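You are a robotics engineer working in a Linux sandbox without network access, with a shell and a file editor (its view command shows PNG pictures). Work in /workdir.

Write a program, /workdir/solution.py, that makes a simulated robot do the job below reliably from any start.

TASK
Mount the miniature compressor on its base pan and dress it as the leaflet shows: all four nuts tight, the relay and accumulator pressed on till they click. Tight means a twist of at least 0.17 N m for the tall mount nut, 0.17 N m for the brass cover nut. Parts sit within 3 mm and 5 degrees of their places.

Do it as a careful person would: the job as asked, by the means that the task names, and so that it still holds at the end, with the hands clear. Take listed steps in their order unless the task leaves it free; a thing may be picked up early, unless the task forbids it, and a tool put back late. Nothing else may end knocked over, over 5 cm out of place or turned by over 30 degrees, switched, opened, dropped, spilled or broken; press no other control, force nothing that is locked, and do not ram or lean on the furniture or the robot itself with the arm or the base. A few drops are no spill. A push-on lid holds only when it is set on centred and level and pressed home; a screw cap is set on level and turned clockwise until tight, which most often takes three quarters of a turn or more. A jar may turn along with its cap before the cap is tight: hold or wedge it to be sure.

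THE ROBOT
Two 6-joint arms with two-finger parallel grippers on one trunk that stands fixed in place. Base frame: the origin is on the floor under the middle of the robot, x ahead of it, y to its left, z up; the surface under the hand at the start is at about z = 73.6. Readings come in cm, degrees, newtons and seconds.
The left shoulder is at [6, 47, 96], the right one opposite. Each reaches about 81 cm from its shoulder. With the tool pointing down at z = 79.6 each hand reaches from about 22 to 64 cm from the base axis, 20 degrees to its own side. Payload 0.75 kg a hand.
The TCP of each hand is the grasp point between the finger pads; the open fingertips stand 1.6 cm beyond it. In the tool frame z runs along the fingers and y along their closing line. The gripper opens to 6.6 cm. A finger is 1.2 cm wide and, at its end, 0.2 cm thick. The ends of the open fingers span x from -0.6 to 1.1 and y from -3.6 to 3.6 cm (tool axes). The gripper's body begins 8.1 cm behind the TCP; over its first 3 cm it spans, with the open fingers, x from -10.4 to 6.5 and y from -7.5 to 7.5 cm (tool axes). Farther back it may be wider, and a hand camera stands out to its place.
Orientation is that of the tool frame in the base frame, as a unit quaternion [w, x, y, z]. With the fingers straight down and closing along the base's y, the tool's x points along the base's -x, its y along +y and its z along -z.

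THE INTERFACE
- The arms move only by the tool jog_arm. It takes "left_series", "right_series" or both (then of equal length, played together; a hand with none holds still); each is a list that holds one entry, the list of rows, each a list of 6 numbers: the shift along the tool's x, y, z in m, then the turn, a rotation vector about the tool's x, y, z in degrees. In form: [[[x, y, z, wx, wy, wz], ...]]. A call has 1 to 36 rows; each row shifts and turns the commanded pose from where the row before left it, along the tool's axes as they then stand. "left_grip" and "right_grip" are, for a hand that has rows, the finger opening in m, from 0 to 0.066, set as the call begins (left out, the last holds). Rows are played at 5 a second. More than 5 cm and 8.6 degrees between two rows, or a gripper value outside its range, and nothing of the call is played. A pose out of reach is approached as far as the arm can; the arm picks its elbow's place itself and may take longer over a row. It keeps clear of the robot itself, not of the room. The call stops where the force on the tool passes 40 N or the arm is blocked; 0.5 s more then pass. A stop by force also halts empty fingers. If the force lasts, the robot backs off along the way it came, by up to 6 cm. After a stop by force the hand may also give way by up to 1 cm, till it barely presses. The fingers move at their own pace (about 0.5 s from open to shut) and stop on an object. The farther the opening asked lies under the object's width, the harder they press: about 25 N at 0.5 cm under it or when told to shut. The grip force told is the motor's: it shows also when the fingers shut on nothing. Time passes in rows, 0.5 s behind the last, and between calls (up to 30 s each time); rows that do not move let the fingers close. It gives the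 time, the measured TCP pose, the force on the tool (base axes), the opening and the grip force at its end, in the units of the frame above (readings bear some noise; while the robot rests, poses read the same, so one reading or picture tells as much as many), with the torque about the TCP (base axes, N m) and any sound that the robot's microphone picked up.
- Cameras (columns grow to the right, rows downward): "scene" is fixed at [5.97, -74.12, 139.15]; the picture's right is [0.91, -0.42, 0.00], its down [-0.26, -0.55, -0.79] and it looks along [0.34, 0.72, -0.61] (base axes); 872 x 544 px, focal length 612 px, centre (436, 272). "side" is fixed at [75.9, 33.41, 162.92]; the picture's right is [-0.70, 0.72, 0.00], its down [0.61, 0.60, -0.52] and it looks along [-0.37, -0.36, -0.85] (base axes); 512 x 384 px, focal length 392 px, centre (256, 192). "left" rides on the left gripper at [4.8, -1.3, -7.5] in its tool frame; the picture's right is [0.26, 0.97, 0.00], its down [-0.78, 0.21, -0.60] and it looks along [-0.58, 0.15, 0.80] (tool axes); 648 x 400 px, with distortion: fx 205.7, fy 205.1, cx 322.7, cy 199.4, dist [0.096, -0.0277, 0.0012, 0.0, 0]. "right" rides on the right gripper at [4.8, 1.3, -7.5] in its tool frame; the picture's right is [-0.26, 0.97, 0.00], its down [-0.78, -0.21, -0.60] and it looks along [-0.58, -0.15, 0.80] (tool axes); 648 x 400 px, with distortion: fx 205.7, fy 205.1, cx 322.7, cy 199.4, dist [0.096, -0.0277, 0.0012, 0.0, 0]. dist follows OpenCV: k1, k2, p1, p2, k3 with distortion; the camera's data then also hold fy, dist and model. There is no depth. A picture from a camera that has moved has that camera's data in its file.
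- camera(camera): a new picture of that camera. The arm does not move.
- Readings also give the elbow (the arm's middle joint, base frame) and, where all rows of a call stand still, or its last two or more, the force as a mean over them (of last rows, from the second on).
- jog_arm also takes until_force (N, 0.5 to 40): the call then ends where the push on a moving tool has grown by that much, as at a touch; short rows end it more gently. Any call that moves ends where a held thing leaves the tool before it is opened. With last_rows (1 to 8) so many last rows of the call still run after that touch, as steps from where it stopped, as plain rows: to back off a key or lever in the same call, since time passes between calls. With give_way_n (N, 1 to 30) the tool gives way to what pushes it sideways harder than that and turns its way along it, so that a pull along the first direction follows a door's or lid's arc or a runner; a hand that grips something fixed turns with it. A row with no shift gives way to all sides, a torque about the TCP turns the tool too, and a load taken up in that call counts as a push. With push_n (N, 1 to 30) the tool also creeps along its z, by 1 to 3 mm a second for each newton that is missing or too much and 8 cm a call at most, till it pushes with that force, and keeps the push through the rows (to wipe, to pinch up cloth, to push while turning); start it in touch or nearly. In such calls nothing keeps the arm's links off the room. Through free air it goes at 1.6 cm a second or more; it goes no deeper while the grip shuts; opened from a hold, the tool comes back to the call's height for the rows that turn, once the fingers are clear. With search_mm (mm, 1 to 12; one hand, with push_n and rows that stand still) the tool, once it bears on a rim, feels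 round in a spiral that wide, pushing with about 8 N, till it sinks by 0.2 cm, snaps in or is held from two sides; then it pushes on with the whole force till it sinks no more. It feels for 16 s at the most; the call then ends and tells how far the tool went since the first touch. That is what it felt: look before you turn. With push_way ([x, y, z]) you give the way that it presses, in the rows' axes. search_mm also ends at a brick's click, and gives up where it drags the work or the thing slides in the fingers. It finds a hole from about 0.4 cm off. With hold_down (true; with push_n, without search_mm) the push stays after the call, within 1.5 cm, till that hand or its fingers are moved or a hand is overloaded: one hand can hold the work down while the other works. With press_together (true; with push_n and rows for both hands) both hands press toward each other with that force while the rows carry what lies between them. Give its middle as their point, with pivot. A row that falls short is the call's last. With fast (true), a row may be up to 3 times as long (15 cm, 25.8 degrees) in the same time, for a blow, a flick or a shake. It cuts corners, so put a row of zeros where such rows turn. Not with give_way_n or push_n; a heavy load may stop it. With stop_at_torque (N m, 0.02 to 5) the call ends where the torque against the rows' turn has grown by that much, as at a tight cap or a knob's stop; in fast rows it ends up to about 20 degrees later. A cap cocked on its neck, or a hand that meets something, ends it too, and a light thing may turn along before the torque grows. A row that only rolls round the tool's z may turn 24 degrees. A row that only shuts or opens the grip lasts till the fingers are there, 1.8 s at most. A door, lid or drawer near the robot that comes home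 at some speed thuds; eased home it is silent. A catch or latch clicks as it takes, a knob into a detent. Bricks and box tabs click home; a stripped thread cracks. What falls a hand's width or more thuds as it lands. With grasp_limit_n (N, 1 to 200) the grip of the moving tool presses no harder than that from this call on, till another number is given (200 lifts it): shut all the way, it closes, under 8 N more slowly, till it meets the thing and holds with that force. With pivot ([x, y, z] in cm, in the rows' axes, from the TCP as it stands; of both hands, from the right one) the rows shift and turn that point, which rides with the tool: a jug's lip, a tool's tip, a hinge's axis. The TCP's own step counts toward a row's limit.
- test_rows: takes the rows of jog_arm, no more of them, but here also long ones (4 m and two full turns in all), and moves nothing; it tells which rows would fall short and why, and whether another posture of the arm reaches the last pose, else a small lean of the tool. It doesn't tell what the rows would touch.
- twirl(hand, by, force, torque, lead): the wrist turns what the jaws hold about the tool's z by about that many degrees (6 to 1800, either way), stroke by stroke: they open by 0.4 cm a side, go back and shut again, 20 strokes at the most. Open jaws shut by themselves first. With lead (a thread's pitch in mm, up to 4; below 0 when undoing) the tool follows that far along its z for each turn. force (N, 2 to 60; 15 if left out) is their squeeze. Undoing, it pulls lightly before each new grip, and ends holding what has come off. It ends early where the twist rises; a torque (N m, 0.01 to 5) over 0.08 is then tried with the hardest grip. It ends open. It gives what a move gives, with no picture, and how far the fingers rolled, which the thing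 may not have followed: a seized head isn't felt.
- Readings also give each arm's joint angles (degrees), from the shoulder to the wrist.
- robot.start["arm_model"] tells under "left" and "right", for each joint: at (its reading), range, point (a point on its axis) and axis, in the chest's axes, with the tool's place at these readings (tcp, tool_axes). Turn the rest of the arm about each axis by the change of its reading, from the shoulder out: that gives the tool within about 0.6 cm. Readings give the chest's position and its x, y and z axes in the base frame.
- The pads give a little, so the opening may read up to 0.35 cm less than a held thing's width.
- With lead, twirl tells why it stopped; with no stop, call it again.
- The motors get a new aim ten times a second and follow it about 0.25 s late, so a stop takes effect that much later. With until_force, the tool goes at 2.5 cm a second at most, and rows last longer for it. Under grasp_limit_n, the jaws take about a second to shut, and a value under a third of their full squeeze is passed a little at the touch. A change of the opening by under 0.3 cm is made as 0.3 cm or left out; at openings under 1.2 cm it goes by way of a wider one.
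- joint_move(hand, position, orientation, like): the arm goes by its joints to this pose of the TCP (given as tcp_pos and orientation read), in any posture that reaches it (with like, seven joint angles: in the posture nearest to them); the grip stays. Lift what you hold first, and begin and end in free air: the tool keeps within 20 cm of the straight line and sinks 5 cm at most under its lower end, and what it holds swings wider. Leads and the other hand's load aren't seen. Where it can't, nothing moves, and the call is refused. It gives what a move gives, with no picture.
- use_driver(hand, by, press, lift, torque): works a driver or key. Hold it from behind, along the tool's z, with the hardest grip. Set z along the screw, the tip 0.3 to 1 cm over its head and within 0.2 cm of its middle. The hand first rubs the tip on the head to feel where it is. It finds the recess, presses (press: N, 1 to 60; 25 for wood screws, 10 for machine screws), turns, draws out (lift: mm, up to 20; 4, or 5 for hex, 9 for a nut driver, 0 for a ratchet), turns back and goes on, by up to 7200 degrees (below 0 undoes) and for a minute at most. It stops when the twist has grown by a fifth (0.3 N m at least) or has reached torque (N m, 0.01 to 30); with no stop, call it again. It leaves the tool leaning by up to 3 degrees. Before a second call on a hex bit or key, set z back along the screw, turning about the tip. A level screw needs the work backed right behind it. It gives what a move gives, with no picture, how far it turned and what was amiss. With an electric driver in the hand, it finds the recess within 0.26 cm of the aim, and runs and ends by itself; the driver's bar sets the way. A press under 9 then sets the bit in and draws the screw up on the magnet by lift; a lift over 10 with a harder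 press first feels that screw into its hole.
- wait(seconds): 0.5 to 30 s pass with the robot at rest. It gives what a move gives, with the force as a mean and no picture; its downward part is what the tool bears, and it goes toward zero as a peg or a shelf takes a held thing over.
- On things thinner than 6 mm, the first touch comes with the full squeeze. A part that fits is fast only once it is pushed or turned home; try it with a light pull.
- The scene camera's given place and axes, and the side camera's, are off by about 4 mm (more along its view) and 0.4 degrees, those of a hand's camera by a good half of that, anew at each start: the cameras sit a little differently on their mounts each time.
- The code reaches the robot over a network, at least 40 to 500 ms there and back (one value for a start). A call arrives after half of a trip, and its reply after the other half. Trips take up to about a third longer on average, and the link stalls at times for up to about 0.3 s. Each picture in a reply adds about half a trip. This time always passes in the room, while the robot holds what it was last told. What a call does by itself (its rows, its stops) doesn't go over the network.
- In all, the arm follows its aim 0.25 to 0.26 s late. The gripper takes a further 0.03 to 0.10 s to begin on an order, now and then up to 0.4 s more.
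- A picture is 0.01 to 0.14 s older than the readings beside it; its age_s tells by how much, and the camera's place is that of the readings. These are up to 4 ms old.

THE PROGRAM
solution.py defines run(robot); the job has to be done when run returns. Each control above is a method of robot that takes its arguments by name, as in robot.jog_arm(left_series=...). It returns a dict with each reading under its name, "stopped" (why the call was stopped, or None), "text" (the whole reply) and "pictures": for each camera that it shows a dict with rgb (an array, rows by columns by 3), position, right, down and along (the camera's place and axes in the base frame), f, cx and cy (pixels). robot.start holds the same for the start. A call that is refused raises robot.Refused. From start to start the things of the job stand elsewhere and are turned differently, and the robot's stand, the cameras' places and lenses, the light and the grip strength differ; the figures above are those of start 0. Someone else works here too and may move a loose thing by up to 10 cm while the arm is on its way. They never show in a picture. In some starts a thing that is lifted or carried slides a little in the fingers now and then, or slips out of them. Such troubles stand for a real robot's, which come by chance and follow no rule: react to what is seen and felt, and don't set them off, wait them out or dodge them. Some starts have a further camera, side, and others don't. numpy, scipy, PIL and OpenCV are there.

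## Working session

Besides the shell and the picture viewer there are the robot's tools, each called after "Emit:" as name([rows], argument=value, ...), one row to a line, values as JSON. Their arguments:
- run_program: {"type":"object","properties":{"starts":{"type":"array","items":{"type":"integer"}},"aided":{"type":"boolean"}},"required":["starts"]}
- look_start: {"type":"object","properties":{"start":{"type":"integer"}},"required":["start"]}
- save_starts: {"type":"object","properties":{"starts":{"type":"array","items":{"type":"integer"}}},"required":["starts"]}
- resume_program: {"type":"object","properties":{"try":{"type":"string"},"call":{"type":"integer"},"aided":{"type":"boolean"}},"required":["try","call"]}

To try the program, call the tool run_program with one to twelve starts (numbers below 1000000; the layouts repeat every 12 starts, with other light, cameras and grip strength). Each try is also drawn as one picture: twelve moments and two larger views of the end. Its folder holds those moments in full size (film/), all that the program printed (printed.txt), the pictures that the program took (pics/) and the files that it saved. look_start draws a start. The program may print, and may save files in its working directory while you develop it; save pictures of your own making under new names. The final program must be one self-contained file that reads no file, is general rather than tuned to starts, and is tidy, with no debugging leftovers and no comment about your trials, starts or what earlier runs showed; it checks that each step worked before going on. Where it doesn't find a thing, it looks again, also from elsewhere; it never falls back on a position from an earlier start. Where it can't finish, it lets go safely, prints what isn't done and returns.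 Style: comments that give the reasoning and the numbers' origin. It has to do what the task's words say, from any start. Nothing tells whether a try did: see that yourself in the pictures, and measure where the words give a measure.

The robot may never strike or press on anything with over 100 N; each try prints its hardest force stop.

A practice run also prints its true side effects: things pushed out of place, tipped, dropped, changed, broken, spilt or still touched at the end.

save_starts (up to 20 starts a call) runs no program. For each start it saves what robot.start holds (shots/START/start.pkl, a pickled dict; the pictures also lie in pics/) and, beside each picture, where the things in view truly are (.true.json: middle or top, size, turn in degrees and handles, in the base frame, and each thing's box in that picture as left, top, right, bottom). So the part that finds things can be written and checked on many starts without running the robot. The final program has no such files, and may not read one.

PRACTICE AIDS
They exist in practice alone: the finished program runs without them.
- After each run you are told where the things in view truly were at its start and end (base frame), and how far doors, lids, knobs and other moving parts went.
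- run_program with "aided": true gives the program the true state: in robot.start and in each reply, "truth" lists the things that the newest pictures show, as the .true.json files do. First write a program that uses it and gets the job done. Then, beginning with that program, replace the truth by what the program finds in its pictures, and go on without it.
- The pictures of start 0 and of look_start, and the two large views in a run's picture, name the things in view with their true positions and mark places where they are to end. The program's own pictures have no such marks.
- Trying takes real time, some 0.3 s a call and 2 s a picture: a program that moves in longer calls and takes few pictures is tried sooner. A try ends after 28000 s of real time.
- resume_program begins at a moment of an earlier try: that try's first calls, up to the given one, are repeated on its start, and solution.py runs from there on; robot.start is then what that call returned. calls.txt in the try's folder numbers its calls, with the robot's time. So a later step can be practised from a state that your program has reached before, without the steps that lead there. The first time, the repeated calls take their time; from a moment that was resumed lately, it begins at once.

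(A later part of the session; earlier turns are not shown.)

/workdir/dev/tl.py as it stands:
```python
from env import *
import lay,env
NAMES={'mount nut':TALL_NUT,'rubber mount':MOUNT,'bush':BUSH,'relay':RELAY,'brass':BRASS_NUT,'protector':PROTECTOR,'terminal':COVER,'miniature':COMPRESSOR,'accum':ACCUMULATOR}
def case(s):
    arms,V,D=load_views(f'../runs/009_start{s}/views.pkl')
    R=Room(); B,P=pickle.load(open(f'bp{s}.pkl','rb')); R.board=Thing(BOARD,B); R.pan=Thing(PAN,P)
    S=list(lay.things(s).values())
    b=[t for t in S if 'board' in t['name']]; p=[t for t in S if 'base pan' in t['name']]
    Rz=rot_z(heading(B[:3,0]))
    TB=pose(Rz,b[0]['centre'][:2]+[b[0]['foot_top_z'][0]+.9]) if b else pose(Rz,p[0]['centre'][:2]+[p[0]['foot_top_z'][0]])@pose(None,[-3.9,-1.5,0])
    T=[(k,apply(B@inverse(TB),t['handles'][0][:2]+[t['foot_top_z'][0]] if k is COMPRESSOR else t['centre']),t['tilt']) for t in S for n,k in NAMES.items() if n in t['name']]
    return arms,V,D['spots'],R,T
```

```bash
cd /workdir && cat src/80_assembly.py
```

```text
# ---------------------------------------------------------------------------------------------
# The leaflet's steps.
# ---------------------------------------------------------------------------------------------

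class Step:
    """One part's way into its seat, which is given in the frame of the pan or of the compressor.
    entry is the height above the seat at which part and seat first meet, catch that at which the
    part waits to be screwed or pressed home. aside keeps it off the centre stud on its way down."""

    def __init__(self, kind, on_pan, seat, entry, catch=0.0, most_lean=35, aside=(0, 0, 0)):
        self.kind, self.on_pan, self.seat = kind, on_pan, pose(None, seat)
        self.entry, self.catch, self.most_lean, self.aside = entry, catch, most_lean, np.array(aside)


STUDS = STUD_CIRCLE + FEET
STEPS = [*[Step(MOUNT, True, stud + 2.1 * UP, 4.5) for stud in STUDS],
         Step(COMPRESSOR, True, STUD_CIRCLE + 3.1 * UP, 2.6, most_lean=56),
         *[Step(BUSH, True, stud + 4.1 * UP, 2.4) for stud in STUDS],
         *[Step(TALL_NUT, True, stud + 6.2 * UP, 0.8, 0.55, most_lean=2) for stud in STUDS],
         Step(ACCUMULATOR, False, (*SOCKET, 6.4), 1.05, 0.15, most_lean=56),
         Step(PROTECTOR, False, (*POCKET, 8.8), 0.65, most_lean=25, aside=(0, -0.6, 0)),
         Step(RELAY, False, (*POST, 8.85), 0.7, 0.46, most_lean=25, aside=(0, 0.6, 0)),
         Step(COVER, False, (0, 0, 9.3), 2.1),
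         Step(BRASS_NUT, False, (0, 0, 11.6), 0.8, 0.5, most_lean=2)]
# Where the pan can be gripped (along its front rim and by its studs), and the middle of its weight.
PAN_HANDLES = np.vstack([slab([0.15 - PAN_HALF[0]], range(-9, 6, 2), [PAN_RIM + 0.25]), STUDS + 3.0 * UP])
PAN_MIDDLE = np.array([0, 2.2, 0])
HOVER = 2.2          # the height above the entry from which a seat is last looked at
ROLL_END = 160.0     # the wrist's roll is used this far either way
TIGHT = 0.28         # N m: the task's 0.17, with a margin for the wrist's friction of up to 0.05
# Where the fingertips press on a part that clicks home: their height on it, and their opening.
PRESS_POINTS = {RELAY: (1.05, 0.8), ACCUMULATOR: (2.9, 1.2)}
NUTS = (TALL_NUT, BRASS_NUT)
TRIES = 6            # how often a step is begun before the job is given up


class Job(Hands):
    def __init__(self, robot):
        super().__init__(robot)
        self.sighted = None    # the arm that has last seen a seat from near, and the seat's owner
        self.placed = {}       # for each step, the part that is in its seat and the arm that put it there
        self.clicks = 0        # the clicks heard before the present part

    # The pan's place. A nut can be turned only with the tool upright, which an arm manages to
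    # about 59 cm from its shoulder, and so the pan has to be drawn nearer.

    def reach_to_spare(self, T):
        """For the pan at T, how much farther the better placed arm could reach over its studs."""
        nuts = apply(T, [*(STUDS + 6.2 * UP), STUD_CIRCLE + 14.7 * UP])
        wrists = nuts + (WRIST_TO_TCP + 2 + HOVER + 1) * UP
        return max(60.0 - np.linalg.norm(wrists - arm.chain.shoulder, axis=1).max() for arm in self.arms)

    def in_the_way(self, workplace):
        return [part for part in self.room.loose()
                if self.room.leeway(apply(part.T, part.shape.skin), workplace).min() < (-0.5 if part.kind is COMPRESSOR else 0)]

    def drawn(self, handle, way):
        """The pan's pose once a handle is drawn along a way. Its middle swings in behind the handle
        like a trailer; 8 cm is the radius at which a plate of its size rubs."""
        T = self.room.pan.T
        lever = T[:3, :3] @ ((handle - PAN_MIDDLE) * [1, 1, 0])
        before = math.radians(wrap(heading(way) - heading(lever)))
        after = 2 * math.atan(math.tan(before / 2) * math.exp(-norm(way) * norm(lever) / (8 ** 2 + norm(lever) ** 2)))
        return shifted(T, way) @ pose(rot_z(math.degrees(before - after)), handle) @ pose(None, -handle)

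    def pan_grip(self, arm, handle, way, cleared=()):
        """(cost, tool pose) of the best grip by which to draw a handle along a way."""
        pan = self.room.pan

        def extra_cost(arm, tool):
            if handle[2] < 3.0 and abs(tool[:3, 1] @ pan.T[:3, 0]) < 0.99:
                return math.inf
            # Across the fingers' closing line only friction holds.
            return 3 * (1 - (tool[:3, 1] @ unit(way)) ** 2) + strain(arm, shifted(tool, way))

        stance = Stance(HANDLE, pan.T @ pose(None, handle), Space(self.room, cleared), [arm], slack=1.8, extra_cost=extra_cost)
        return stance.best_tool(arm, HANDLE.holds[stance.costs.argmin()])

    def plan_draw(self):
        """(arm, handle, way) of the draw into reach that takes the least drawing, turning and clearing."""
        room, plans = self.room, []
        holder = apply(room.board.T, ring(1.3, 0, 8, HOLDER))
        for place in apply(room.board.T, slab(np.arange(-8, 4.1), np.arange(-6, 24.1), [0])):
            way = place - room.pan.at
            if self.reach_to_spare(shifted(room.pan.T, way)) < -1:
                continue
            for handle, arm in itertools.product(PAN_HANDLES, self.arms):
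                # The waist is too soft to shove the pan sideways, so an arm draws toward its shoulder.
                aslant = angle(way[:2], (arm.chain.shoulder - apply(room.pan.T, handle) - way / 2)[:2])
                T = self.drawn(handle, way)
                # The pan's skids may overhang the board's front edge by a few cm.
                if aslant < 35 and self.reach_to_spare(T) > 1 and apply(inverse(room.board.T), T[:3, 3])[0] > -9:
                    plans.append((0.6 * norm(way) + 0.3 * abs(rotvec(inverse(room.pan.T) @ T)[2]) + (aslant / 15) ** 2,
                                  T, arm, handle, way))
        best = math.inf, None
        for cost, T, *draw in sorted(plans, key=lambda plan: plan[0]):
            if cost < best[0] and room.leeway(holder, T).min() > -2.2:
                cleared = self.in_the_way(T)
                cost += 2 * sum(part.kind.span for part in cleared)
                if cost < best[0] - 1:
                    best = min(best, (cost + self.pan_grip(*draw, cleared)[0], draw), key=lambda plan: plan[0])
        if best[0] == math.inf:
            raise Trouble("the pan cannot be drawn into reach")
        return best[1]

    def clear_way(self):
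        for _ in range(12):
            parts = self.in_the_way(self.room.workplace)
            if not parts:
                return
            part = self.locate(parts[0].kind, parts[0])
            if part in self.in_the_way(self.room.workplace):
                self.put_aside(part)
        raise Trouble("the pan's way could not be cleared")

    def draw_pan(self, arm, handle, way):
        pan = self.room.pan
        self.sight(arm, pan)
        tool = self.pan_grip(arm, handle, way)[1]
        if tool is None:
            raise Trouble("there is no room to grip the pan")
        tool = shifted(tool, -0.25 * UP)
        arm.set_opening(2.4)
        self.travel(arm, backed_off(tool, 5))
        self.close_in(arm, tool, 5)
        arm.squeeze()
        # It slides at about 17 N, for which the soft joints need some 4 cm of lead. The lead is
        # kept in the joints' own terms, from how far they still trail. The aim's height gives way
        # to the vertical force, so that the pan is neither lifted nor pressed down.
        lead, rise, count = np.zeros(6), 0.0, math.ceil(norm(way) / 1.5)
        for number in range(1, count + 5):
            goal = arm.joints_for(shifted(tool, min(1, number / count) * way + rise * UP), strict=False)
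            start, end = arm.command, arm.holding(goal) + lead
            arm.play([start + share * (end - start) for share in np.linspace(0.2, 1, 5)])
            log("   drawn", arm.miss(tool), arm.force, arm.opening)
            if arm.stopped or arm.opening < 0.1 or arm.miss(tool) @ unit(way) > norm(way) - 0.3:
                break
            lead += 0.6 * (goal - arm.q)
            rise += 0.04 * (arm.force[2] + 2)
        self.room.move(pan, self.drawn(handle, arm.miss(tool) * [1, 1, 0]))
        arm.rest()
        arm.regain_command()
        arm.set_opening(2.4)
        arm.glide(backed_off(arm.tool, 6), 0.6)
        self.sighted = None

    def bring_pan_near(self):
        for _ in range(4):
            self.room.workplace = self.room.pan.T
            # Once work has begun, the reserve in the reach takes up the pan's small shifts.
            if self.reach_to_spare(self.room.pan.T) > (-1 if self.placed else 0):
                return
            arm, handle, way = self.plan_draw()
            self.room.workplace = self.drawn(handle, way)
            log("DRAW", arm.hand, handle, way, apply(inverse(self.room.board.T), self.room.workplace[:3, 3]), rotvec(inverse(self.room.board.T) @ self.room.workplace)[2], [part.kind.name for part in self.in_the_way(self.room.workplace)])
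            self.clear_way()
            self.draw_pan(arm, handle, way)
            self.take_stock()
            log("PAN", apply(inverse(self.room.board.T), self.room.pan.at), rotvec(inverse(self.room.board.T) @ self.room.pan.T), self.reach_to_spare(self.room.pan.T))
        raise Trouble("the pan could not be drawn into reach")

    # Seating a part

    def sight(self, arm, parent):
        """Look at the pan or the compressor with the arm that is to work on it: what is left of that
        arm's errors is then the same in the looking and in the doing."""
        if self.sighted != (arm, parent):
            on_pan = parent is self.room.pan
            views = self.look_round(apply(parent.T, STUD_CIRCLE + 5 * UP if on_pan else 7 * UP), None, 4, 18, arm)
            fit = self.refit(parent, views, [0.5, 0.5, 0.2, 0.3, 0.3, 3], 1.0)
            if fit.support < BELIEVED:
                self.take_stock()
                raise Trouble("the pan is not where it was")
            self.room.move(parent, fit.T)
            self.sighted = arm, parent

    def goal(self, step, part, parent):
        def roll_used(arm, tool):
            return abs(MIRROR[arm.hand] * arm.joints_for(tool)[5] + ROLL_END) / 20 if step.most_lean < 5 else 0

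        return Stance(part.kind, parent.T @ step.seat, Space(self.room, [part]), self.arms, step.entry + HOVER,
                      step.most_lean, 0.9, roll_used)

    def fetch(self, step, parent):
        """Get a part for this step into a hand that can seat it, by way of the board if it has to
        change hands or be turned over. Returns that arm."""
        part = None
        for _ in range(8):
            part = self.locate(step.kind, part)
            goal = self.goal(step, part, parent)
            leg = self.next_leg(part, [goal])
            if not leg:
                self.make_room(part)
                continue
            start, arm, hold, end = leg
            if end is goal:
                self.sight(arm, parent)
            self.take(arm, part, start, hold)
            if end is goal:
                return arm
            self.set_down(arm, end)
        raise Trouble("the %s does not get nearer to its place" % step.kind.name)

    def insert(self, arm, step, parent):
        """Lower the held part as far as it goes without force. Returns the tool's pose with the part
        right home, and the part's foot in the tool frame."""
        part, kind = arm.held, step.kind
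        tool = self.goal(step, part, parent).best_tool(arm, arm.hold, 4 if kind in NUTS else 12)[1]
        if tool is None:
            raise Trouble("the %s has turned in the fingers" % kind.name)
        self.travel(arm, shifted(tool, parent.T[:3, :3] @ step.aside + (step.entry + HOVER) * UP))
        for _ in range(3):
            fit = self.refit(parent, [self.check_hold(arm)], [0.06, 0.06, 0.02, 0.05, 0.05, 0.3])
            if fit.count > 45 and fit.support < BELIEVED:
                raise Trouble("the seat of the %s is not where it was" % kind.name)
            seat = (fit if fit.count > 45 else parent).T @ step.seat
            if kind is not COMPRESSOR:
                seat[:3, :3] = swing(part.axis, seat[:3, 2] * np.sign(part.axis[2])) @ part.T[:3, :3]
            tool = seat @ inverse(arm.hold)
            foot = apply(inverse(tool), seat[:3, 3] + kind.foot)
            arm.glide(shifted(tool, (step.entry + 0.55) * UP), 0.5)
            if not arm.settle(shifted(tool, (step.entry + 0.45) * UP), foot, 0.09 if kind.rubber else 0.06, 0.25):
                arm.lift(HOVER)
                break
            log("  above", arm.miss(tool, foot), truth(self, part.kind, part.at))
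            if kind.rubber:
                # Rubber is held so lightly that it would slide in the fingers unfelt, so this is looked for.
                hold = arm.hold
                arm.lower(tool, foot, step.entry - 0.5)
                self.check_hold(arm)
                if norm(arm.hold[:3, 3] - hold[:3, 3]) < 0.3 and angle(arm.hold[:3, 2], hold[:3, 2]) < 10:
                    arm.lower(tool, foot, 0.3)
            elif arm.lower(tool, foot, step.catch - 0.3) > step.catch + 0.2 and kind not in NUTS:
                log("  stuck", arm.miss(tool, foot), arm.force, truth(self, part.kind, part.at))
                arm.pause(2, push_n=9, search_mm=2.5, push_way=(-arm.tool[2, :3]).tolist())
            miss = arm.miss(tool, foot)
            log("  lowered", miss, arm.force, truth(self, part.kind, part.at))
            self.check_grip(arm)
            if miss[2] < step.catch + 0.35 and norm(miss[:2]) < 0.45:
                return shifted(tool, miss * [0.5, 0.5, 0]), foot
            arm.rest()
            arm.lift(step.entry + 1.2 - miss[2])
        raise Trouble("the %s does not go into its seat" % kind.name)

    def confirm(self, arm, part, step, parent, proud):
        """See that the part sits where it should, or up to proud cm higher."""
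        def sits(fit, within):
            miss = fit.T[:3, 3] - part.at
            miss[2] -= np.clip(miss[2], 0, proud)
            return fit.support > BELIEVED and norm(miss) < within and angle(fit.T[:3, 2], part.axis) < 25 * within

        if not sits(self.refit(part, [arm.look()], [0.2, 0.2, 0.1, 4, 4, 1]), 0.22):
            views = self.look_round(apply(part.T, part.kind.middle), part, 4, 14, arm)
            self.room.move(parent, self.refit(parent, views, [0.3, 0.3, 0.1, 0.2, 0.2, 2], 0.6).T)
            sights = self.room.sights(views, part, radius=part.kind.height + step.entry)
            fit = max((Fit(part.shape, shifted(part.T, rise * UP), sights).refine(LOOSE)
                       for rise in np.arange(0, step.entry + 0.4, 0.4)), key=lambda fit: fit.gain)
            log("  confirm", fit.T[:3, 3] - part.at, angle(fit.T[:3, 2], part.axis), fit.support, fit.gain, snap(fit))
            if not sits(fit, 0.32):
                part.T, part.parent = fit.T, None
                del self.placed[step]
                raise Trouble("the %s does not sit in its place" % part.kind.name)

    # Pressing home

    def press_till_click(self, arm, tool, point, pushes, clicks):
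        for push in pushes:
            arm.press(tool, point, push)
            log("   press", push, arm.miss(tool, point), arm.force, arm.clicks)
            if arm.stopped or arm.clicks > clicks:
                break
        arm.rest()
        arm.regain_command()

    def press_from_above(self, arm, part, clicks):
        """Press on the part's top with the fingertips. They can push harder than a grip, which
        slips at 25 N, and leave the part free to stand straight."""
        height, opening = PRESS_POINTS[part.kind]
        tip = np.array([PAD[0], 0, FINGERTIP])
        stance = Stance(part.kind, part.T, Space(self.room, [part]), self.arms, slack=opening - 2 * part.kind.radius)
        cost, tool = min((stance.best_tool(arm, pose(rot_y(180 + lean), tip) @ pose(None, -height * UP))
                          for lean in (0, -8, 8)), key=lambda option: option[0])
        if tool is None:
            raise Trouble("the %s cannot be pressed from above" % part.kind.name)
        self.travel(arm, shifted(tool, 3 * UP))
        arm.set_opening(opening)
        arm.glide(shifted(tool, (part.kind.height / 2 - height + 0.5) * UP), 0.5)
        arm.settle(shifted(tool, (part.kind.height / 2 - height + 0.4) * UP), tip)
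        arm.lower(tool, tip, -0.5)
        self.press_till_click(arm, tool, tip, (15, 20, 24, 28, 31, 34), clicks)
        arm.glide(shifted(tool, 3.5 * UP), 0.5)
        arm.set_opening(3.5)

    # Screwing on

    def roll_to(self, arm, roll, **options):
        arm.roll(roll - MIRROR[arm.hand] * arm.command[5], **options)

    def start_thread(self, arm, step, parent):
        """Turn the nut under a light push, then draw the barely closed fingers off it. A nut that
        has taken the thread stays behind; a firm pull would shift the pan."""
        nut = arm.held
        for _ in range(3):
            tool, foot = self.insert(arm, step, parent)
            arm.press(tool, foot, 4)
            self.roll_to(arm, ROLL_END, pace=12, grasp_limit_n=15)
            arm.rest()
            log("  turned", arm.miss(tool, foot), arm.force, arm.moment, truth(self, nut.kind, nut.at))
            arm.pause(grasp_limit_n=3)
            arm.lift(2.0)
            arm.pause(2)
            log("  pulled", arm.miss(tool), arm.force, arm.opening, truth(self, nut.kind, nut.at))
            if arm.opening < 2 * nut.kind.radius - 0.4:
                arm.held = None
                return
            arm.squeeze()
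        raise Trouble("the %s does not take the thread" % nut.kind.name)

    def centre_on(self, arm, nut, step):
        """Find the nut between the open fingers. The two pictures are half a turn of the wrist apart,
        which cancels the errors in the camera's place."""
        views = []
        for roll in (ROLL_END - 70, -90):
            self.roll_to(arm, roll)
            views.append(arm.look())
        seat = nut.T = nut.parent.T @ step.seat
        nut.T = shifted(seat, step.catch / 2 * UP)
        fit = self.refit(nut, views, [0.3, 0.3, 0.3, 0.5, 0.5, 1], 0.6)
        shift = (fit.T[:3, 3] - seat[:3, 3]) if fit.support > BELIEVED else None
        nut.T = seat
        log("  centre", shift, truth(self, nut.kind, nut.at))
        if shift is not None:
            self.room.move(self.room.pan, shifted(self.room.pan.T, shift * [1, 1, 0]))
        return shift is not None

    def pull_tight(self, arm):
        """Turn in small steps with the full grip. Once the nut bears, the twist grows by about 0.01 N m
        a degree. Returns whether the nut is tight."""
        twists = []
        while len(twists) < (35 if max(twists, default=0) > 0.1 else 8):
            arm.roll(2.0, still=3)
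            twists.append(arm.moment[2])
            log("   twist", arm.q[5], arm.moment)
            if min(twists[-2:]) > TIGHT:
                return True
        # A weak grip slips before that; many readings need less of a margin than two.
        return np.median(twists[-8:]) > TIGHT - 0.04

    def tighten(self, arm, nut, step):
        """Run the nut down with a light grip, which slips at about 0.1 N m, and pull it tight. That
        takes six turns of 1 mm. Returns whether it is tight."""
        wide, origin = 2 * nut.kind.radius + 0.8, np.zeros(3)

        def aim(rise=0.0):
            R = arm.tool[:3, :3]
            return pose(swing(R[:, 2], -nut.axis) @ R, nut.at + (nut.kind.height / 2 + 0.6 + rise) * UP)

        if norm(arm.miss(aim(), origin)) > 3:
            self.travel(arm, pose(rot_z(heading(nut.at - arm.chain.shoulder)) @ rot_y(180), aim(2.5)[:3, 3]))
        snug = False
        for stroke in range(14):
            arm.set_opening(wide)
            if stroke == 0 or snug:
                arm.settle(aim(0.6), origin, 0.2, 0.5)
                if not self.centre_on(arm, nut, step):
                    return False
            self.roll_to(arm, -ROLL_END)
            if not arm.settle(aim(), origin, 0.12, 0.25):
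                return False
            arm.rest(aim())
            log("  stroke", stroke, arm.miss(aim(), origin), arm.force, truth(self, nut.kind, nut.at))
            arm.squeeze(FULL_GRIP if snug else 11)
            if abs(arm.opening + 0.1 - 2 * nut.kind.radius) > 0.3:
                snug = True
                continue
            if snug and self.pull_tight(arm):
                return True
            self.roll_to(arm, ROLL_END, pace=ROW_ROLL if stroke < 4 else 12, grasp_limit_n=11, stop_at_torque=0.07)
            snug = arm.stopped or stroke > 5
            log("   ran", arm.q[5], arm.moment, arm.opening, arm.stopped, arm.miss(aim(), origin))
        return False

    # The steps

    def place(self, step, parent):
        """Bring the step's part into its seat and leave it there."""
        self.bring_pan_near()
        arm = self.fetch(step, parent)
        part = arm.held
        self.clicks = arm.clicks
        try:
            if part.kind in NUTS:
                self.start_thread(arm, step, parent)
            else:
                tool, foot = self.insert(arm, step, parent)
                if part.kind in PRESS_POINTS:
                    self.press_till_click(arm, tool, foot, (10, 14, 18), self.clicks)
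                self.let_go(arm, 0.9)
        except Trouble as trouble:
            log("  trouble over the seat", trouble)
            # What leaves the fingers over its seat may have stayed there, which is looked at next.
            if norm(((arm.tool @ arm.hold) - parent.T @ step.seat)[:2, 3]) > 1 or not self.has_lost(arm):
                raise
            self.let_go(arm, 2 * part.kind.radius)
        part.T, part.parent = parent.T @ step.seat, parent
        self.placed[step] = arm, part

    def mount(self, step):
        parent = self.room.pan if step.on_pan else next(part for part in self.room.parts if part.kind is COMPRESSOR)
        if step in self.placed:
            self.sight(self.placed[step][0], parent)
        else:
            self.place(step, parent)
        (arm, part), fast = self.placed[step], True
        if part.kind in NUTS:
            fast = self.tighten(arm, part, step)
            arm.rest()
            arm.set_opening(2 * part.kind.radius + 0.8)
            arm.glide(backed_off(arm.tool, 3.5), 0.6)
        elif part.kind in PRESS_POINTS:
            if arm.clicks == self.clicks:
                self.confirm(arm, part, step, parent, step.catch)
                self.press_from_above(arm, part, self.clicks)
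            fast = arm.clicks > self.clicks
        self.confirm(arm, part, step, parent, 0.0 if fast else step.catch)
        if not fast:
            raise Trouble("the %s does not get %s" % (part.kind.name, "tight" if part.kind in NUTS else "to click"))
        if step.catch or part.kind is COMPRESSOR:
            self.sighted = None    # these may have shifted the pan
        log("MOUNTED", part.kind.name, part.at, truth(self, part.kind, part.at))

    def attempt(self, action, *arguments):
        """Do something; after trouble, empty the hands and begin it again from a fresh look."""
        for tries_left in range(TRIES - 1, -1, -1):
            try:
                for arm in self.arms:
                    self.empty_hand(arm)
                if self.room.pan and not self.stock_taken:
                    self.take_stock()
                return action(*arguments)
            except (Trouble, self.robot.Refused) as trouble:
                log("TROUBLE", trouble)
                self.sighted = None
                if not tries_left:
                    raise Trouble(trouble) from trouble

    def withdraw(self):
        for arm in self.arms:
            if self.room.pan:
                self.park(arm)


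def run(robot):
    job, done = Job(robot), 0
    try:
        job.attempt(job.explore)
        job.attempt(job.bring_pan_near)
        for step in STEPS:
            job.attempt(job.mount, step)
            done += 1
        print("The compressor is mounted and dressed.")
    except Trouble as trouble:
        print("Stopped, as %s. Not mounted: %s." % (trouble, ", ".join(step.kind.name for step in STEPS[done:])))
    try:
        job.attempt(job.withdraw)
    except Trouble as trouble:
        print("The hands could not be parked, as %s." % trouble)
```

```bash
cd /workdir && cat src/50_shapes.py src/60_room.py
```

```text
# ---------------------------------------------------------------------------------------------
# The kit's things as edge models. Their sizes were measured in calibrated close-up pictures.
# ---------------------------------------------------------------------------------------------

class Shape:
    """A thing in its own frame: points on its edges, the round flanks whose outline depends on
    the viewer, and the convex solids that it fills."""

    def __init__(self, spacing):
        self.spacing = spacing
        self.points, self.ways, self.flanks = np.zeros((0, 3)), np.zeros((0, 3)), np.zeros((0, 5))
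        self.solids, self.skin = [], np.zeros((0, 3))

    def shares(self, length, least=1):
        count = max(least, round(length / self.spacing))
        return (np.arange(count)[:, None] + 0.5) / count

    def add_edge(self, points, ways):
        self.points = np.vstack([self.points, points])
        self.ways = np.vstack([self.ways, np.broadcast_to(unit(ways), np.shape(points))])
        return self

    def line(self, a, b):
        way = np.subtract(b, a)
        return self.add_edge(a + way * self.shares(norm(way)), way)

    def frame(self, xs, ys, z):
        for x in xs:
            self.line((x, ys[0], z), (x, ys[1], z))
        for y in ys:
            self.line((xs[0], y, z), (xs[1], y, z))
        return self

    def circle(self, radius, z, centre=(0, 0)):
        points = ring(radius, z, len(self.shares(2 * math.pi * radius, 10)), centre)
        return self.add_edge(points, np.cross(UP, points - [*centre, z]))

    def turned(self, profile, centre=(0, 0), rims=(0, -1)):
        """A convex body of revolution from (radius, z) pairs; rims are those that show as edges."""
        for i in rims:
            self.circle(*profile[i], centre)
        for (r0, z0), (r1, z1) in zip(profile, profile[1:]):
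            self.flanks = np.vstack([self.flanks] + [[*centre, z0 + t * (z1 - z0), r0 + t * (r1 - r0),
                                                      (r1 - r0) / (z1 - z0)] for t in self.shares(z1 - z0)[:, 0]])
            for t in np.linspace(0, 1, 2 + int((z1 - z0) / 1.2)):
                radius = r0 + t * (r1 - r0)
                self.skin = np.vstack([self.skin, ring(radius, z0 + t * (z1 - z0), 4 + int(8 * radius), centre)])
        self.solids.append(Solid(np.vstack([ring(r, z, 16, centre) for r, z in profile])))
        return self

    def block(self, xs, ys, zs, turn=0.0):
        """A box that hides and obstructs, without edges of its own."""
        R = rot_z(turn).T
        self.solids.append(Solid(slab(xs, ys, zs) @ R))
        top = slab(*[np.linspace(a, b, 2 + int((b - a) / 0.9)) for a, b in (xs, ys)], zs[1:])
        self.skin = np.vstack([self.skin, top @ R])
        return self

    def edges(self, eye):
        """Points on the edges and outlines as seen from eye, and the edges' directions there."""
        x, y, z, radius, slope = self.flanks.T
        cosine = (radius + slope * (eye[2] - z)) / np.maximum(np.hypot(eye[0] - x, eye[1] - y), 1e-6)
        shown = np.abs(cosine) < 1
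        points, ways = [self.points], [self.ways]
        for side in (-1, 1):
            a = np.arctan2(eye[1] - y, eye[0] - x) + side * np.arccos(np.clip(cosine, -1, 1))
            points.append(np.column_stack([x + radius * np.cos(a), y + radius * np.sin(a), z])[shown])
            ways.append(unit(np.column_stack([slope * np.cos(a), slope * np.sin(a), np.ones(len(a))]))[shown])
        return np.vstack(points), np.vstack(ways)


class Kind:
    """A kind of loose part. All are round; the frame is at the middle, with z toward the top.
    holds are the part's poses in the tool frame for the ways to grip it: across its girth at
    grip_height, with the tool leaning by steps of 10 degrees, or by its two ends."""

    def __init__(self, name, radius, height, grip_height, shape, rubber=False):
        self.name, self.radius, self.height, self.shape = name, radius, height, shape
        self.rubber = rubber
        self.middle, self.foot = np.zeros(3), -height / 2 * UP
        self.span = max(radius, 0.4 * height)    # its radius on the board, however it rests
        self.standoff = 4.0                      # how far the fingers back off to be clear of it
        self.weight = 0.0                        # N, as far as it shows in the force readings
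        # The rubber parts are the same either way up.
        self.flips, most_lean = ((0, 180), 90) if rubber else ((0,), 180)
        self.holds = [pose(rot_y(180 + lean), PAD) @ pose(None, -grip_height * UP) for lean in range(-most_lean, most_lean, 10)]
        if height < 3:
            self.holds += [pose(rot_x(90), PAD), pose(rot_x(-90), PAD)]
        self.spins = [pose(rot_z(spin) @ rot_x(flip)) for spin in range(0, 360, 15) for flip in self.flips]

    def width(self, hold):
        return self.height if abs(hold[1, 2]) > 0.7 else 2 * self.radius


MOUNT = Kind("rubber mount", 1.5, 1.8, 0.2, Shape(0.3).turned([(1.49, -0.9), (1.49, 0.9)])
             .circle(0.44, -0.9).circle(0.44, 0.9), rubber=True)
BUSH = Kind("red bush", 1.15, 1.6, 0.25, Shape(0.25).turned([(1.13, -0.78), (1.13, 0.78)])
            .circle(0.43, -0.78).circle(0.43, 0.78), rubber=True)
TALL_NUT = Kind("tall nut", 1.25, 2.6, 0.8, Shape(0.25).turned([(0.8, -1.3), (0.8, -0.2)])
                .turned([(1.21, -0.2), (1.21, 1.28)]).circle(0.31, -1.3).circle(0.31, 1.3))
BRASS_NUT = Kind("brass nut", 1.2, 1.6, 0.35, Shape(0.25).turned([(0.7, -0.8), (0.7, -0.38)])
                 .turned([(1.18, -0.38), (1.18, 0.78)]).circle(0.26, -0.8).circle(0.26, 0.8))
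PROTECTOR = Kind("protector", 0.85, 2.0, 0.45, Shape(0.2).turned([(0.78, -1.0), (0.78, -0.62)], rims=[0])
                 .turned([(0.85, -0.62), (0.85, 0.9), (0.78, 1.0)]))
RELAY = Kind("relay", 1.05, 2.1, 0.3, Shape(0.25).turned([(1.05, -1.05), (1.05, 0.93), (0.95, 1.05)], rims=[0, 1, 2])
             .circle(0.55, -1.05))
COVER = Kind("cover", 2.9, 3.0, 0.3, Shape(0.45).turned([(2.9, -1.5), (2.9, 1.3), (2.7, 1.5)], rims=[0, 1])
             .circle(0.33, 1.5))
# The accumulator's lower end is the one with the collar and the thicker tube.
ACCUMULATOR = Kind("accumulator", 1.6, 8.2, 0.5, Shape(0.15).turned([(0.42, -4.1), (0.42, -3.1)], rims=[0])
                   .turned([(0.72, -3.1), (0.72, -2.85)], rims=[0])
                   .turned([(0.62, -2.85), (1.57, -2.1), (1.57, 2.15), (0.45, 3.0)], rims=[])
                   .turned([(0.35, 3.0), (0.35, 4.1)]))

# The board's frame is at the middle of its top, x away from the robot. The pan's is at the
# middle of its underside, the compressor's under its axis, both with x as the leaflet has them.
BOARD_HALF, BOARD_THICKNESS = np.array([14.5, 36.0]), 0.9
HOLDER = np.array([-10.55, -18.5])
BOARD = Shape(1.5).frame((-14.5, 14.5), (-36, 36), 0).frame((-14.5, 14.5), (-36, 36), -BOARD_THICKNESS)
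BOARD.turned([(1.3, 0), (1.3, 1.4)], HOLDER).solids.append(Solid(slab((-14.5, 14.5), (-36, 36), (-BOARD_THICKNESS, -0.25))))
BOARD.skin = np.vstack([BOARD.skin, Shape(0.5).frame((-14.5, 14.5), (-36, 36), 0).points])

PAN_HALF, PAN_FLOOR, PAN_RIM = np.array([9.5, 12.0]), 1.2, 1.8
STUD_CIRCLE = np.array([-1.0, -1.5, 0.0])
FEET = ring(7.2, 0, 3)
STUD_TOP = 5.7


def pan_shape():
    shape = Shape(0.8).frame((-9.5, 9.5), (-12, 12), PAN_RIM).frame((-9.2, 9.2), (-11.7, 11.7), PAN_RIM)
    shape.solids.append(Solid(slab((-9.5, 9.5), (-12, 12), (0, PAN_FLOOR))))
    for turn, (x, y) in zip((0, 90, 180, 270), [PAN_HALF, PAN_HALF[::-1]] * 2):
        shape.block((x - 0.3, x), (-y, y), (PAN_FLOOR, PAN_RIM), turn)
    shape.block((-9, 9), (8.9, 11.5), (PAN_FLOOR, 5.0))    # the coil
    shape.spacing = 0.3
    for stud in (STUD_CIRCLE + FEET)[:, :2]:
        shape.turned([(0.38, PAN_FLOOR), (0.38, 4.75)], stud, rims=[])
        shape.turned([(0.3, 4.75), (0.3, STUD_TOP)], stud, rims=[1])
    return shape


BODY_RADIUS, BODY_TOP, FOOT_THICKNESS, CENTRE_STUD_TOP = 2.9, 7.8, 0.2, 11.6
POST, POCKET, SOCKET = (0, 1.5), (0, -1.5), (-5.1, 0)
POST_TOP, POCKET_TOP, SOCKET_TOP = 8.5, 8.4, 3.3


def compressor_shape():
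    shape = Shape(0.5).turned([(2.8, 0.3), (2.87, BODY_TOP)], rims=[1])
    for turn, foot in zip((0, 120, 240), FEET[:, :2]):
        shape.turned([(1.4, 0), (1.4, FOOT_THICKNESS)], foot, rims=[1]).circle(0.47, FOOT_THICKNESS, foot)
        shape.block((2.5, 6.4), (-1.2, 1.2), (0, FOOT_THICKNESS + 0.1), turn)
    shape.block((2.8, 4.2), (-0.5, 0.5), (4.5, 7.6), -45)    # the red-capped tube
    shape.spacing = 0.25
    shape.turned([(0.27, BODY_TOP), (0.27, CENTRE_STUD_TOP)], rims=[1])
    shape.turned([(0.5, BODY_TOP), (0.5, POST_TOP)], POST, rims=[1])
    shape.turned([(1.13, BODY_TOP), (1.13, POCKET_TOP)], POCKET, rims=[1]).circle(0.86, POCKET_TOP, POCKET)
    return shape.turned([(0.8, 2.0), (0.8, SOCKET_TOP)], SOCKET, rims=[1]).circle(0.45, SOCKET_TOP, SOCKET)


PAN = pan_shape()
# What of the compressor looks the same from all sides.
CORE = Shape(0.5).turned([(2.8, 0.3), (2.87, BODY_TOP)], rims=[1]).turned([(0.27, BODY_TOP), (0.27, CENTRE_STUD_TOP)], rims=[1])
# Unlike the others, it matters how the compressor is turned about its axis in the hand.
COMPRESSOR = Kind("compressor", BODY_RADIUS, CENTRE_STUD_TOP, 5.5, compressor_shape())
COMPRESSOR.holds = [hold @ spin for hold in COMPRESSOR.holds if hold[2, 2] < -0.4 for spin in COMPRESSOR.spins
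                    if distances(gripper(FULLY_OPEN), apply(hold @ spin, COMPRESSOR.shape.skin)).min() > 0.35]
COMPRESSOR.spins, COMPRESSOR.middle, COMPRESSOR.foot = [np.eye(4)], 5 * UP, np.zeros(3)
COMPRESSOR.span, COMPRESSOR.standoff, COMPRESSOR.weight = 6.5, 9.0, 6.0
# A nut that is to be screwed on is held on the tool's axis.
for nut in (TALL_NUT, BRASS_NUT):
    min(nut.holds, key=lambda hold: hold[2, 2])[0, 3] = 0.0
# A stud or a piece of the rim, by which the pan is drawn along.
HANDLE = Kind("base pan", 0.3, 3.0, 0.0, None)


class Thing:
    def __init__(self, shape, T, kind=None):
        self.shape, self.T, self.kind = shape, T, kind
        self.parent = None    # what it is mounted on

    @property
    def at(self):
        return self.T[:3, 3]

    @property
    def axis(self):
        return self.T[:3, 2]


# ---------------------------------------------------------------------------------------------
# What is known of the room, and where a hand has space in it.
# ---------------------------------------------------------------------------------------------

# The front of the beam on which the arms stand, as test_rows shows it, with 1 cm to spare.
BEAM = np.array(slab([18.7], np.arange(-54, 54.1, 1.2), (75, 78, 81, 84.5)) + slab([16], np.arange(-54, 54.1, 2), [84.5]))


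class Room:
    def __init__(self):
        self.board, self.pan, self.parts = None, None, []
        self.clutter = np.zeros((0, 3))    # points on the leaflet and on whatever else stands around
        self.workplace = None              # the pose at which the pan is to be worked on

    def things(self, without=()):
        return [thing for thing in (self.board, self.pan, *self.parts) if thing and thing not in without]

    def loose(self, kind=None):
        return [part for part in self.parts if not part.parent and kind in (None, part.kind)]

    def move(self, thing, T):
        """Note a thing's new pose, and with it that of all that is mounted on it."""
        for part in self.parts:
            if part.parent is thing:
                self.move(part, T @ inverse(thing.T) @ part.T)
        thing.T = T

    def leeway(self, points, workplace):
        """How far points lie outside the pan's way to a workplace, with 1 cm to spare for its
        swerving and 3 cm round the workplace, where the unit would be in the gripper's way."""
        gaps = []
        for share in np.linspace(0, 1, 9):
            own = apply(inverse(between(self.pan.T, workplace, share)), points)[..., :2]
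            gaps.append(np.linalg.norm(np.maximum(np.abs(own) - PAN_HALF, 0), axis=-1) - (3 if share == 1 else 1))
        return np.min(gaps, axis=0)

    def ground(self, points):
        """The height under these points of the pan's floor, the board or the table."""
        own = apply(inverse(self.board.T), points)
        above = -BOARD_THICKNESS * (np.abs(own[..., :2]) > BOARD_HALF).any(-1)
        in_pan = (np.abs(apply(inverse(self.pan.T), points)[..., :2]) < PAN_HALF).all(-1)
        return np.asarray(points)[..., 2] - own[..., 2] + np.where(in_pan, PAN_FLOOR, above)

    def taken(self, point, margin):
        """Whether a known thing fills the place."""
        return (np.linalg.norm((self.clutter - point)[:, :2], axis=1).min(initial=9) < 1.2
                or any((solid.faces @ [*apply(inverse(thing.T), point), 1]).max() < margin
                       for thing in self.things() for solid in thing.shape.solids))

    def sights(self, views, thing, centre=None, radius=None):
        centre = thing.at if centre is None else centre
        radius = radius or np.linalg.norm(thing.shape.skin, axis=1).max()
        return [Sight(view, centre, radius, self.things([thing])) for view in views]


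class Space:
    """The free space for a hand, as the room stands now."""

    def __init__(self, room, without=()):
        self.room = room
        self.points = np.vstack([BEAM, room.clutter] + [apply(thing.T, thing.shape.skin) for thing in room.things(without)])

    def gaps(self, T, solids):
        """For each solid, given in the tool frame, its distance from everything."""
        own = apply(inverse(T), self.points)
        gaps = distances(solids, own[(np.abs(own - [-2, 0, -6]) < [16, 13, 20]).all(1)])
        corners = apply(T, np.vstack([solid.corners for solid in solids]))
        firsts = np.cumsum([0] + [len(solid.corners) for solid in solids[:-1]])
        return np.minimum(gaps, np.minimum.reduceat(corners[:, 2] - self.room.ground(corners), firsts))

    def clearance(self, T, opening, load=()):
        """The hand's least distance from everything. Its body is known less well than its
        fingers, and is given 3 mm more."""
        gaps = self.gaps(T, [*gripper(opening), *load])
        gaps[2:6] -= 0.3
        return gaps.min()


def strain(arm, T):
    """How awkward a tool pose is for an arm: 0 well inside the joints' ranges, infinite out of
    reach. A nearly straight wrist is avoided too, since the forearm spins there."""
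    q = arm.joints_for(T)
    if q is None or q[4] < 18:
        return math.inf
    slack = np.minimum(q - np.maximum(JOINT_LOW, [-180] * 4 + [18, -180]), JOINT_HIGH - q)
    return float((np.clip(1 - slack / 20, 0, 1) ** 2).sum()) + 0.3 * (q[5] / 170) ** 2 + (q[3] / 120) ** 2


def opening_for(kind, hold, slack=1.4):
    return min(FULLY_OPEN, kind.width(hold) + slack)


def backed_off(tool, distance):
    """The tool drawn back along its fingers and a little upward."""
    return shifted(tool, distance * unit(UP - 2 * tool[:3, 2]))


class Stance:
    """A pose of a part, with the best tool pose and its cost for each arm and each hold. The
    tool must also reach the pose that is rise cm higher, and have room to back off."""

    def __init__(self, kind, T, space, arms, rise=2.0, most_lean=56, slack=1.4, extra_cost=lambda arm, tool: 0):
        if len(kind.spins) > 1 and abs(T[2, 2]) < 0.99:
            level = unit(np.cross(UP, T[:3, 2]))
            T = pose(np.column_stack([np.cross(level, T[:3, 2]), level, T[:3, 2]]), T[:3, 3])
        self.kind, self.T, self.space, self.arms = kind, T, space, arms
        self.rise, self.most_lean, self.slack, self.extra_cost = rise, most_lean, slack, extra_cost

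    def best_tool(self, arm, hold, leniency=0.0):
        """(cost, tool pose) for one way of holding the part. A part that is already in the hand
        is never held quite as planned, so the tool may then lean by leniency degrees more."""
        options = []
        for tool in self.T @ np.array(self.kind.spins) @ inverse(hold):
            lean = math.degrees(math.acos(max(-1.0, min(1.0, -tool[2, 2]))))
            # The fingers close nearly level, or one of them would meet the ground first.
            if lean <= self.most_lean + leniency and abs(tool[2, 1]) < 0.45:
                cost = strain(arm, tool)
                if cost < math.inf:
                    cost = max(cost, strain(arm, shifted(tool, self.rise * UP))) + self.extra_cost(arm, tool)
                    options.append((cost + (lean / 50) ** 2 + 2 * abs(tool[2, 1]), tool))
        best, opening = (math.inf, None), opening_for(self.kind, hold, self.slack)
        for cost, tool in sorted(options, key=lambda option: option[0]):
            if cost >= best[0]:
                break
            gap = self.space.clearance(tool, opening, gripper(min(opening, self.kind.width(hold)))[:2])
            cost += 8 * max(0.0, 0.4 - gap) if gap > (-0.2 if leniency else 0.05) else math.inf
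            if cost < best[0] and self.space.clearance(backed_off(tool, 0.6 * self.kind.standoff), opening) > min(gap, 0) - 0.1:
                best = cost, tool
        return best

    def costs(self):
        return np.array([[self.best_tool(arm, hold)[0] for hold in self.kind.holds] for arm in self.arms])


def cheapest_route(start, goals, stops):
    """The first leg (arm, hold, stance) of the cheapest way from start to one of the goals,
    setting the part down and taking it anew at any of the stops. None if there is none."""
    def leg(a, b):
        costs = a.costs + b.costs
        arm, hold = np.unravel_index(costs.argmin(), costs.shape)
        return 1.5 + costs.min(), (a.arms[arm], a.kind.holds[hold], b)

    to_go = dict.fromkeys(goals, 0.0)
    for _ in range(3):
        for stop in stops:
            if stop not in goals:
                to_go[stop] = min(leg(stop, other)[0] + rest for other, rest in to_go.items())
    cost, first = min(((leg(start, other)[0] + rest, leg(start, other)[1]) for other, rest in to_go.items()),
                      key=lambda option: option[0], default=(math.inf, None))
    return first if cost < math.inf else None
```

```bash
cd /workdir && cat dev/t10.py dev/dry.py dev/q.py dev/main.py mk; ls dev
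```

```text
from tl import *
ims=[]
for s in range(12):
    R=env._U(open(f'room{s}.pkl','rb')).load(); sh=np.array([[6,47],[6,-47]])
    C=R.loose(COMPRESSOR)[0]; seat=apply(R.pan.T,STUD_CIRCLE)
    print(s,'board',R.board.at[:2].round(1),round(heading(R.board.T[:3,0])),'pan',apply(inverse(R.board.T),R.pan.at)[:2].round(1),'C',apply(inverse(R.board.T),C.at)[:2].round(1),round(norm(C.at[:2]-sh[1]),1),'seat',np.linalg.norm(seat[:2]-sh,axis=1).round(1))
    if s in (1,2,3,5,6,11):
        im=np.full((560,480,3),255,np.uint8); P=lambda p:(int(240-p[1]*4.2),int(420-p[0]*4.2))
        for t in R.things():
            for p in apply(t.T,t.shape.skin): cv2.circle(im,P(p),1,(0,0,0) if not t.kind else (0,0,200),-1)
        for p in R.clutter: cv2.circle(im,P(p),1,(0,160,0),-1)
        for c in sh:
            for r in (56,65): cv2.circle(im,P(c),int(r*4.2),(255,150,0))
        cv2.putText(im,str(s),(5,20),0,0.7,(0,0,0)); ims.append(im[:380])
show(ims,3)
from tl import *
import sys,traceback
class Dry(Job):
    def __init__(self,arms,R):
        self.arms,self.room,self.sighted=arms,R,None; self.legs=[]; self.looks=0; self.placed={}
        for a in arms: a.q=PARK.copy(); a.held=None; a.opening=6.6
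    def go(self,arm,way,**o): arm.q=way[-1]
    def look_round(self,centre,subject=None,count=3,distance=15.,arm=None):
        for a in self.arms: a.look=lambda:None; a.set_opening=lambda o,a=a:setattr(a,'opening',o)
        v=super().look_round(centre,subject,count,distance,arm); self.looks+=len(v)
        if len(v)<count: self.legs.append(f'FEW{len(v)}')
    def inspect(self,p): self.look_round(apply(p.T,p.kind.middle),p,4,11.5+1.5*p.kind.span); return True
    def sight(self,arm,parent):
        if self.sighted!=(arm,parent): self.look_round(apply(parent.T, STUD_CIRCLE + 5 * UP if parent is self.room.pan else 7 * UP), None, 4, 18, arm); self.sighted=arm,parent
    def take_stock(self,r=()): pass
    def take(self,arm,part,st,hold):
        c,tool=st.best_tool(arm,hold); arm.opening=opening_for(part.kind,hold); self.travel(arm,backed_off(tool,part.kind.standoff))
        arm.held,arm.hold=part,inverse(tool)@part.T; arm.q=arm.joints_for(shifted(tool,2*UP),False); arm.opening=part.kind.width(hold)
        self.legs.append(f'{part.kind.name.split()[-1][:3] if part.kind is not BRASS_NUT else "bra"}:{arm.hand[0]}{angle(tool[:3,2],-UP):.0f}'+(f'({c:.0f})' if c>2.5 else ''))
    def set_down(self,arm,st):
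        c,tool=st.best_tool(arm,arm.hold,10); self.travel(arm,shifted(tool,st.rise*UP)); p=arm.held; p.T=tool@arm.hold; arm.held=None
        arm.q=arm.joints_for(backed_off(tool,p.kind.standoff),False); self.legs[-1]+=f'>{angle(tool[:3,2],-UP):.0f}'+('L' if abs(p.T[2,2])<.5 else '')+(f'({c:.0f})' if c>2.5 else '')
    def draw_pan(self,arm,handle,way):
        c,tool=self.pan_grip(arm,handle,way); B=inverse(self.room.board.T)@self.room.workplace
        self.legs.append(f'[DRAW {c:.1f} {arm.hand[0]} {handle.round()} lean{angle(tool[:3,2],-UP):.0f} {abs(tool[:3,1]@unit(way)):.1f} asl{angle(way[:2],(arm.chain.shoulder-tool[:3,3])[:2]):.0f}-> {B[:2,3].round(1)} {rotvec(B)[2]:.0f}]'); self.room.pan.T=self.room.workplace
    def mount(self,step):
        room=self.room; parent = room.pan if step.on_pan else next(part for part in room.parts if part.kind is COMPRESSOR)
        arm=self.fetch(step,parent); p=arm.held; self.set_down(arm,self.goal(step,p,parent)); p.parent=parent; self.legs[-1]+='!'
env.LOG=open('/tmp/dry.txt','w')
for s in map(int,sys.argv[1:]):
    arms,V,sp,R,T=case(s); R0=env._U(open(f'room{s}.pkl','rb')).load(); R.clutter=R0.clutter; t=time.process_time()
    for k,p,tilt in T:
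        m=min((m for m in R0.parts if m.kind is k),key=lambda m:norm(m.at-p))
        if norm(m.at-p)>0.8 or abs(angle(m.axis,UP)-tilt)>8 or tilt==0 and k is not COMPRESSOR: m=Thing(k.shape,pose(R.board.T[:3,:3]@rot_z(77*s)@rot_y(tilt),p),k)
        m.parent=None; R.parts.append(m)
    for k,(n,*_) in KIT.items():
        for m in R0.parts:
            if m.kind is k and len(R.loose(k))<n and all(norm(m.at-o.at)>2 for o in R.parts): m.parent=None; R.parts.append(m)
    J=Dry(arms,R)
    try:
        J.bring_pan_near()
        for st in STEPS: J.mount(st)
    except Trouble as e: J.legs.append('TROUBLE '+str(e)+' '+'/'.join(f.name for f in traceback.extract_tb(e.__traceback__)))
    print(f'L{s} cpu {time.process_time()-t:.0f} legs {len(J.legs)} looks {J.looks}',' '.join(J.legs),flush=True)
import sys,json; sys.path.insert(0,'/workdir')
import solution as S
from solution import *
def told(run,n,hand):
    j=json.load(open(f'/workdir/runs/{run}/pics/{n:03d}_{hand}.json'))
    u,_,vt=np.linalg.svd(np.column_stack([j['right'],j['down'],j['along']])); return pose(u@vt,j['position']),j
def view(J,run,n,hand,opening):
    arm=J.arms[HANDS.index(hand)]; T,j=told(run,n,hand); j['rgb']=cv2.imread(f'/workdir/runs/{run}/pics/{n:03d}_{hand}.png')[...,::-1]; arm.opening=opening
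    return View(arm,j,T)
TRIES=3
def run(robot):
    global LOG; LOG=open('log.txt','w')
    import traceback
    if RESUME: job=restore('/workdir/runs/'+RESUME,robot)
    else: job=Job(Logged(robot)); job.next=0
    todo=[('explore',),('bring_pan_near',)]+[('mount',s) for s in STEPS]
    try:
        while job.next<min(UPTO,len(todo)):
            t=todo[job.next]
            if job.next not in SKIP: job.attempt(getattr(job,t[0]),*t[1:])
            job.next+=1
            checkpoint(job,str(job.next))
        print('DONE',job.robot.n,job.robot.last['clock'],time.process_time())
    except Trouble as t: print('GAVE UP',job.next,t); log('GAVE UP',t)
    except Exception: print(traceback.format_exc()[-600:]); log(traceback.format_exc()); return
    job.attempt(job.withdraw)
#!/bin/bash
# mk [UPTO] [RESUME] [SKIP]
cd /workdir; cat src/*.py dev/devlib.py > solution.py; echo "UPTO=${1:-99}; RESUME='${2:-}'; SKIP=[${3:-}]" >> solution.py; cat dev/main.py >> solution.py; python3 -c "import solution"
ba2.py
ba3.py
bp0.pkl
bp1.pkl
bp10.pkl
bp11.pkl
bp2.pkl
bp3.pkl
bp4.pkl
bp5.pkl
bp6.pkl
bp7.pkl
bp8.pkl
bp9.pkl
carve.py
close0.pkl
devlib.py
dry.py
e1.py
e10.py
e11.py
e12.py
e13.py
e2.py
e3.py
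e4.py
e5.py
e6.py
e7.py
e8.py
e9.py
env.py
ff
fitkin.py
kin.py
lag.npy
lag.py
lay.py
main.py
meas.py
occ.npy
plot.py
poses.py
q.py
room0.pkl
room1.pkl
room10.pkl
room11.pkl
room2.pkl
room3.pkl
room4.pkl
room5.pkl
room6.pkl
room7.pkl
room8.pkl
room9.pkl
sfm.py
snap
stiff.py
t1.py
t10.py
t11.py
t2.py
t3.py
t4.py
t5.py
t6.py
t7.py
t8.py
t9.py
tips.py
tips2.py
tl.py
x1.py
xlib.py
```

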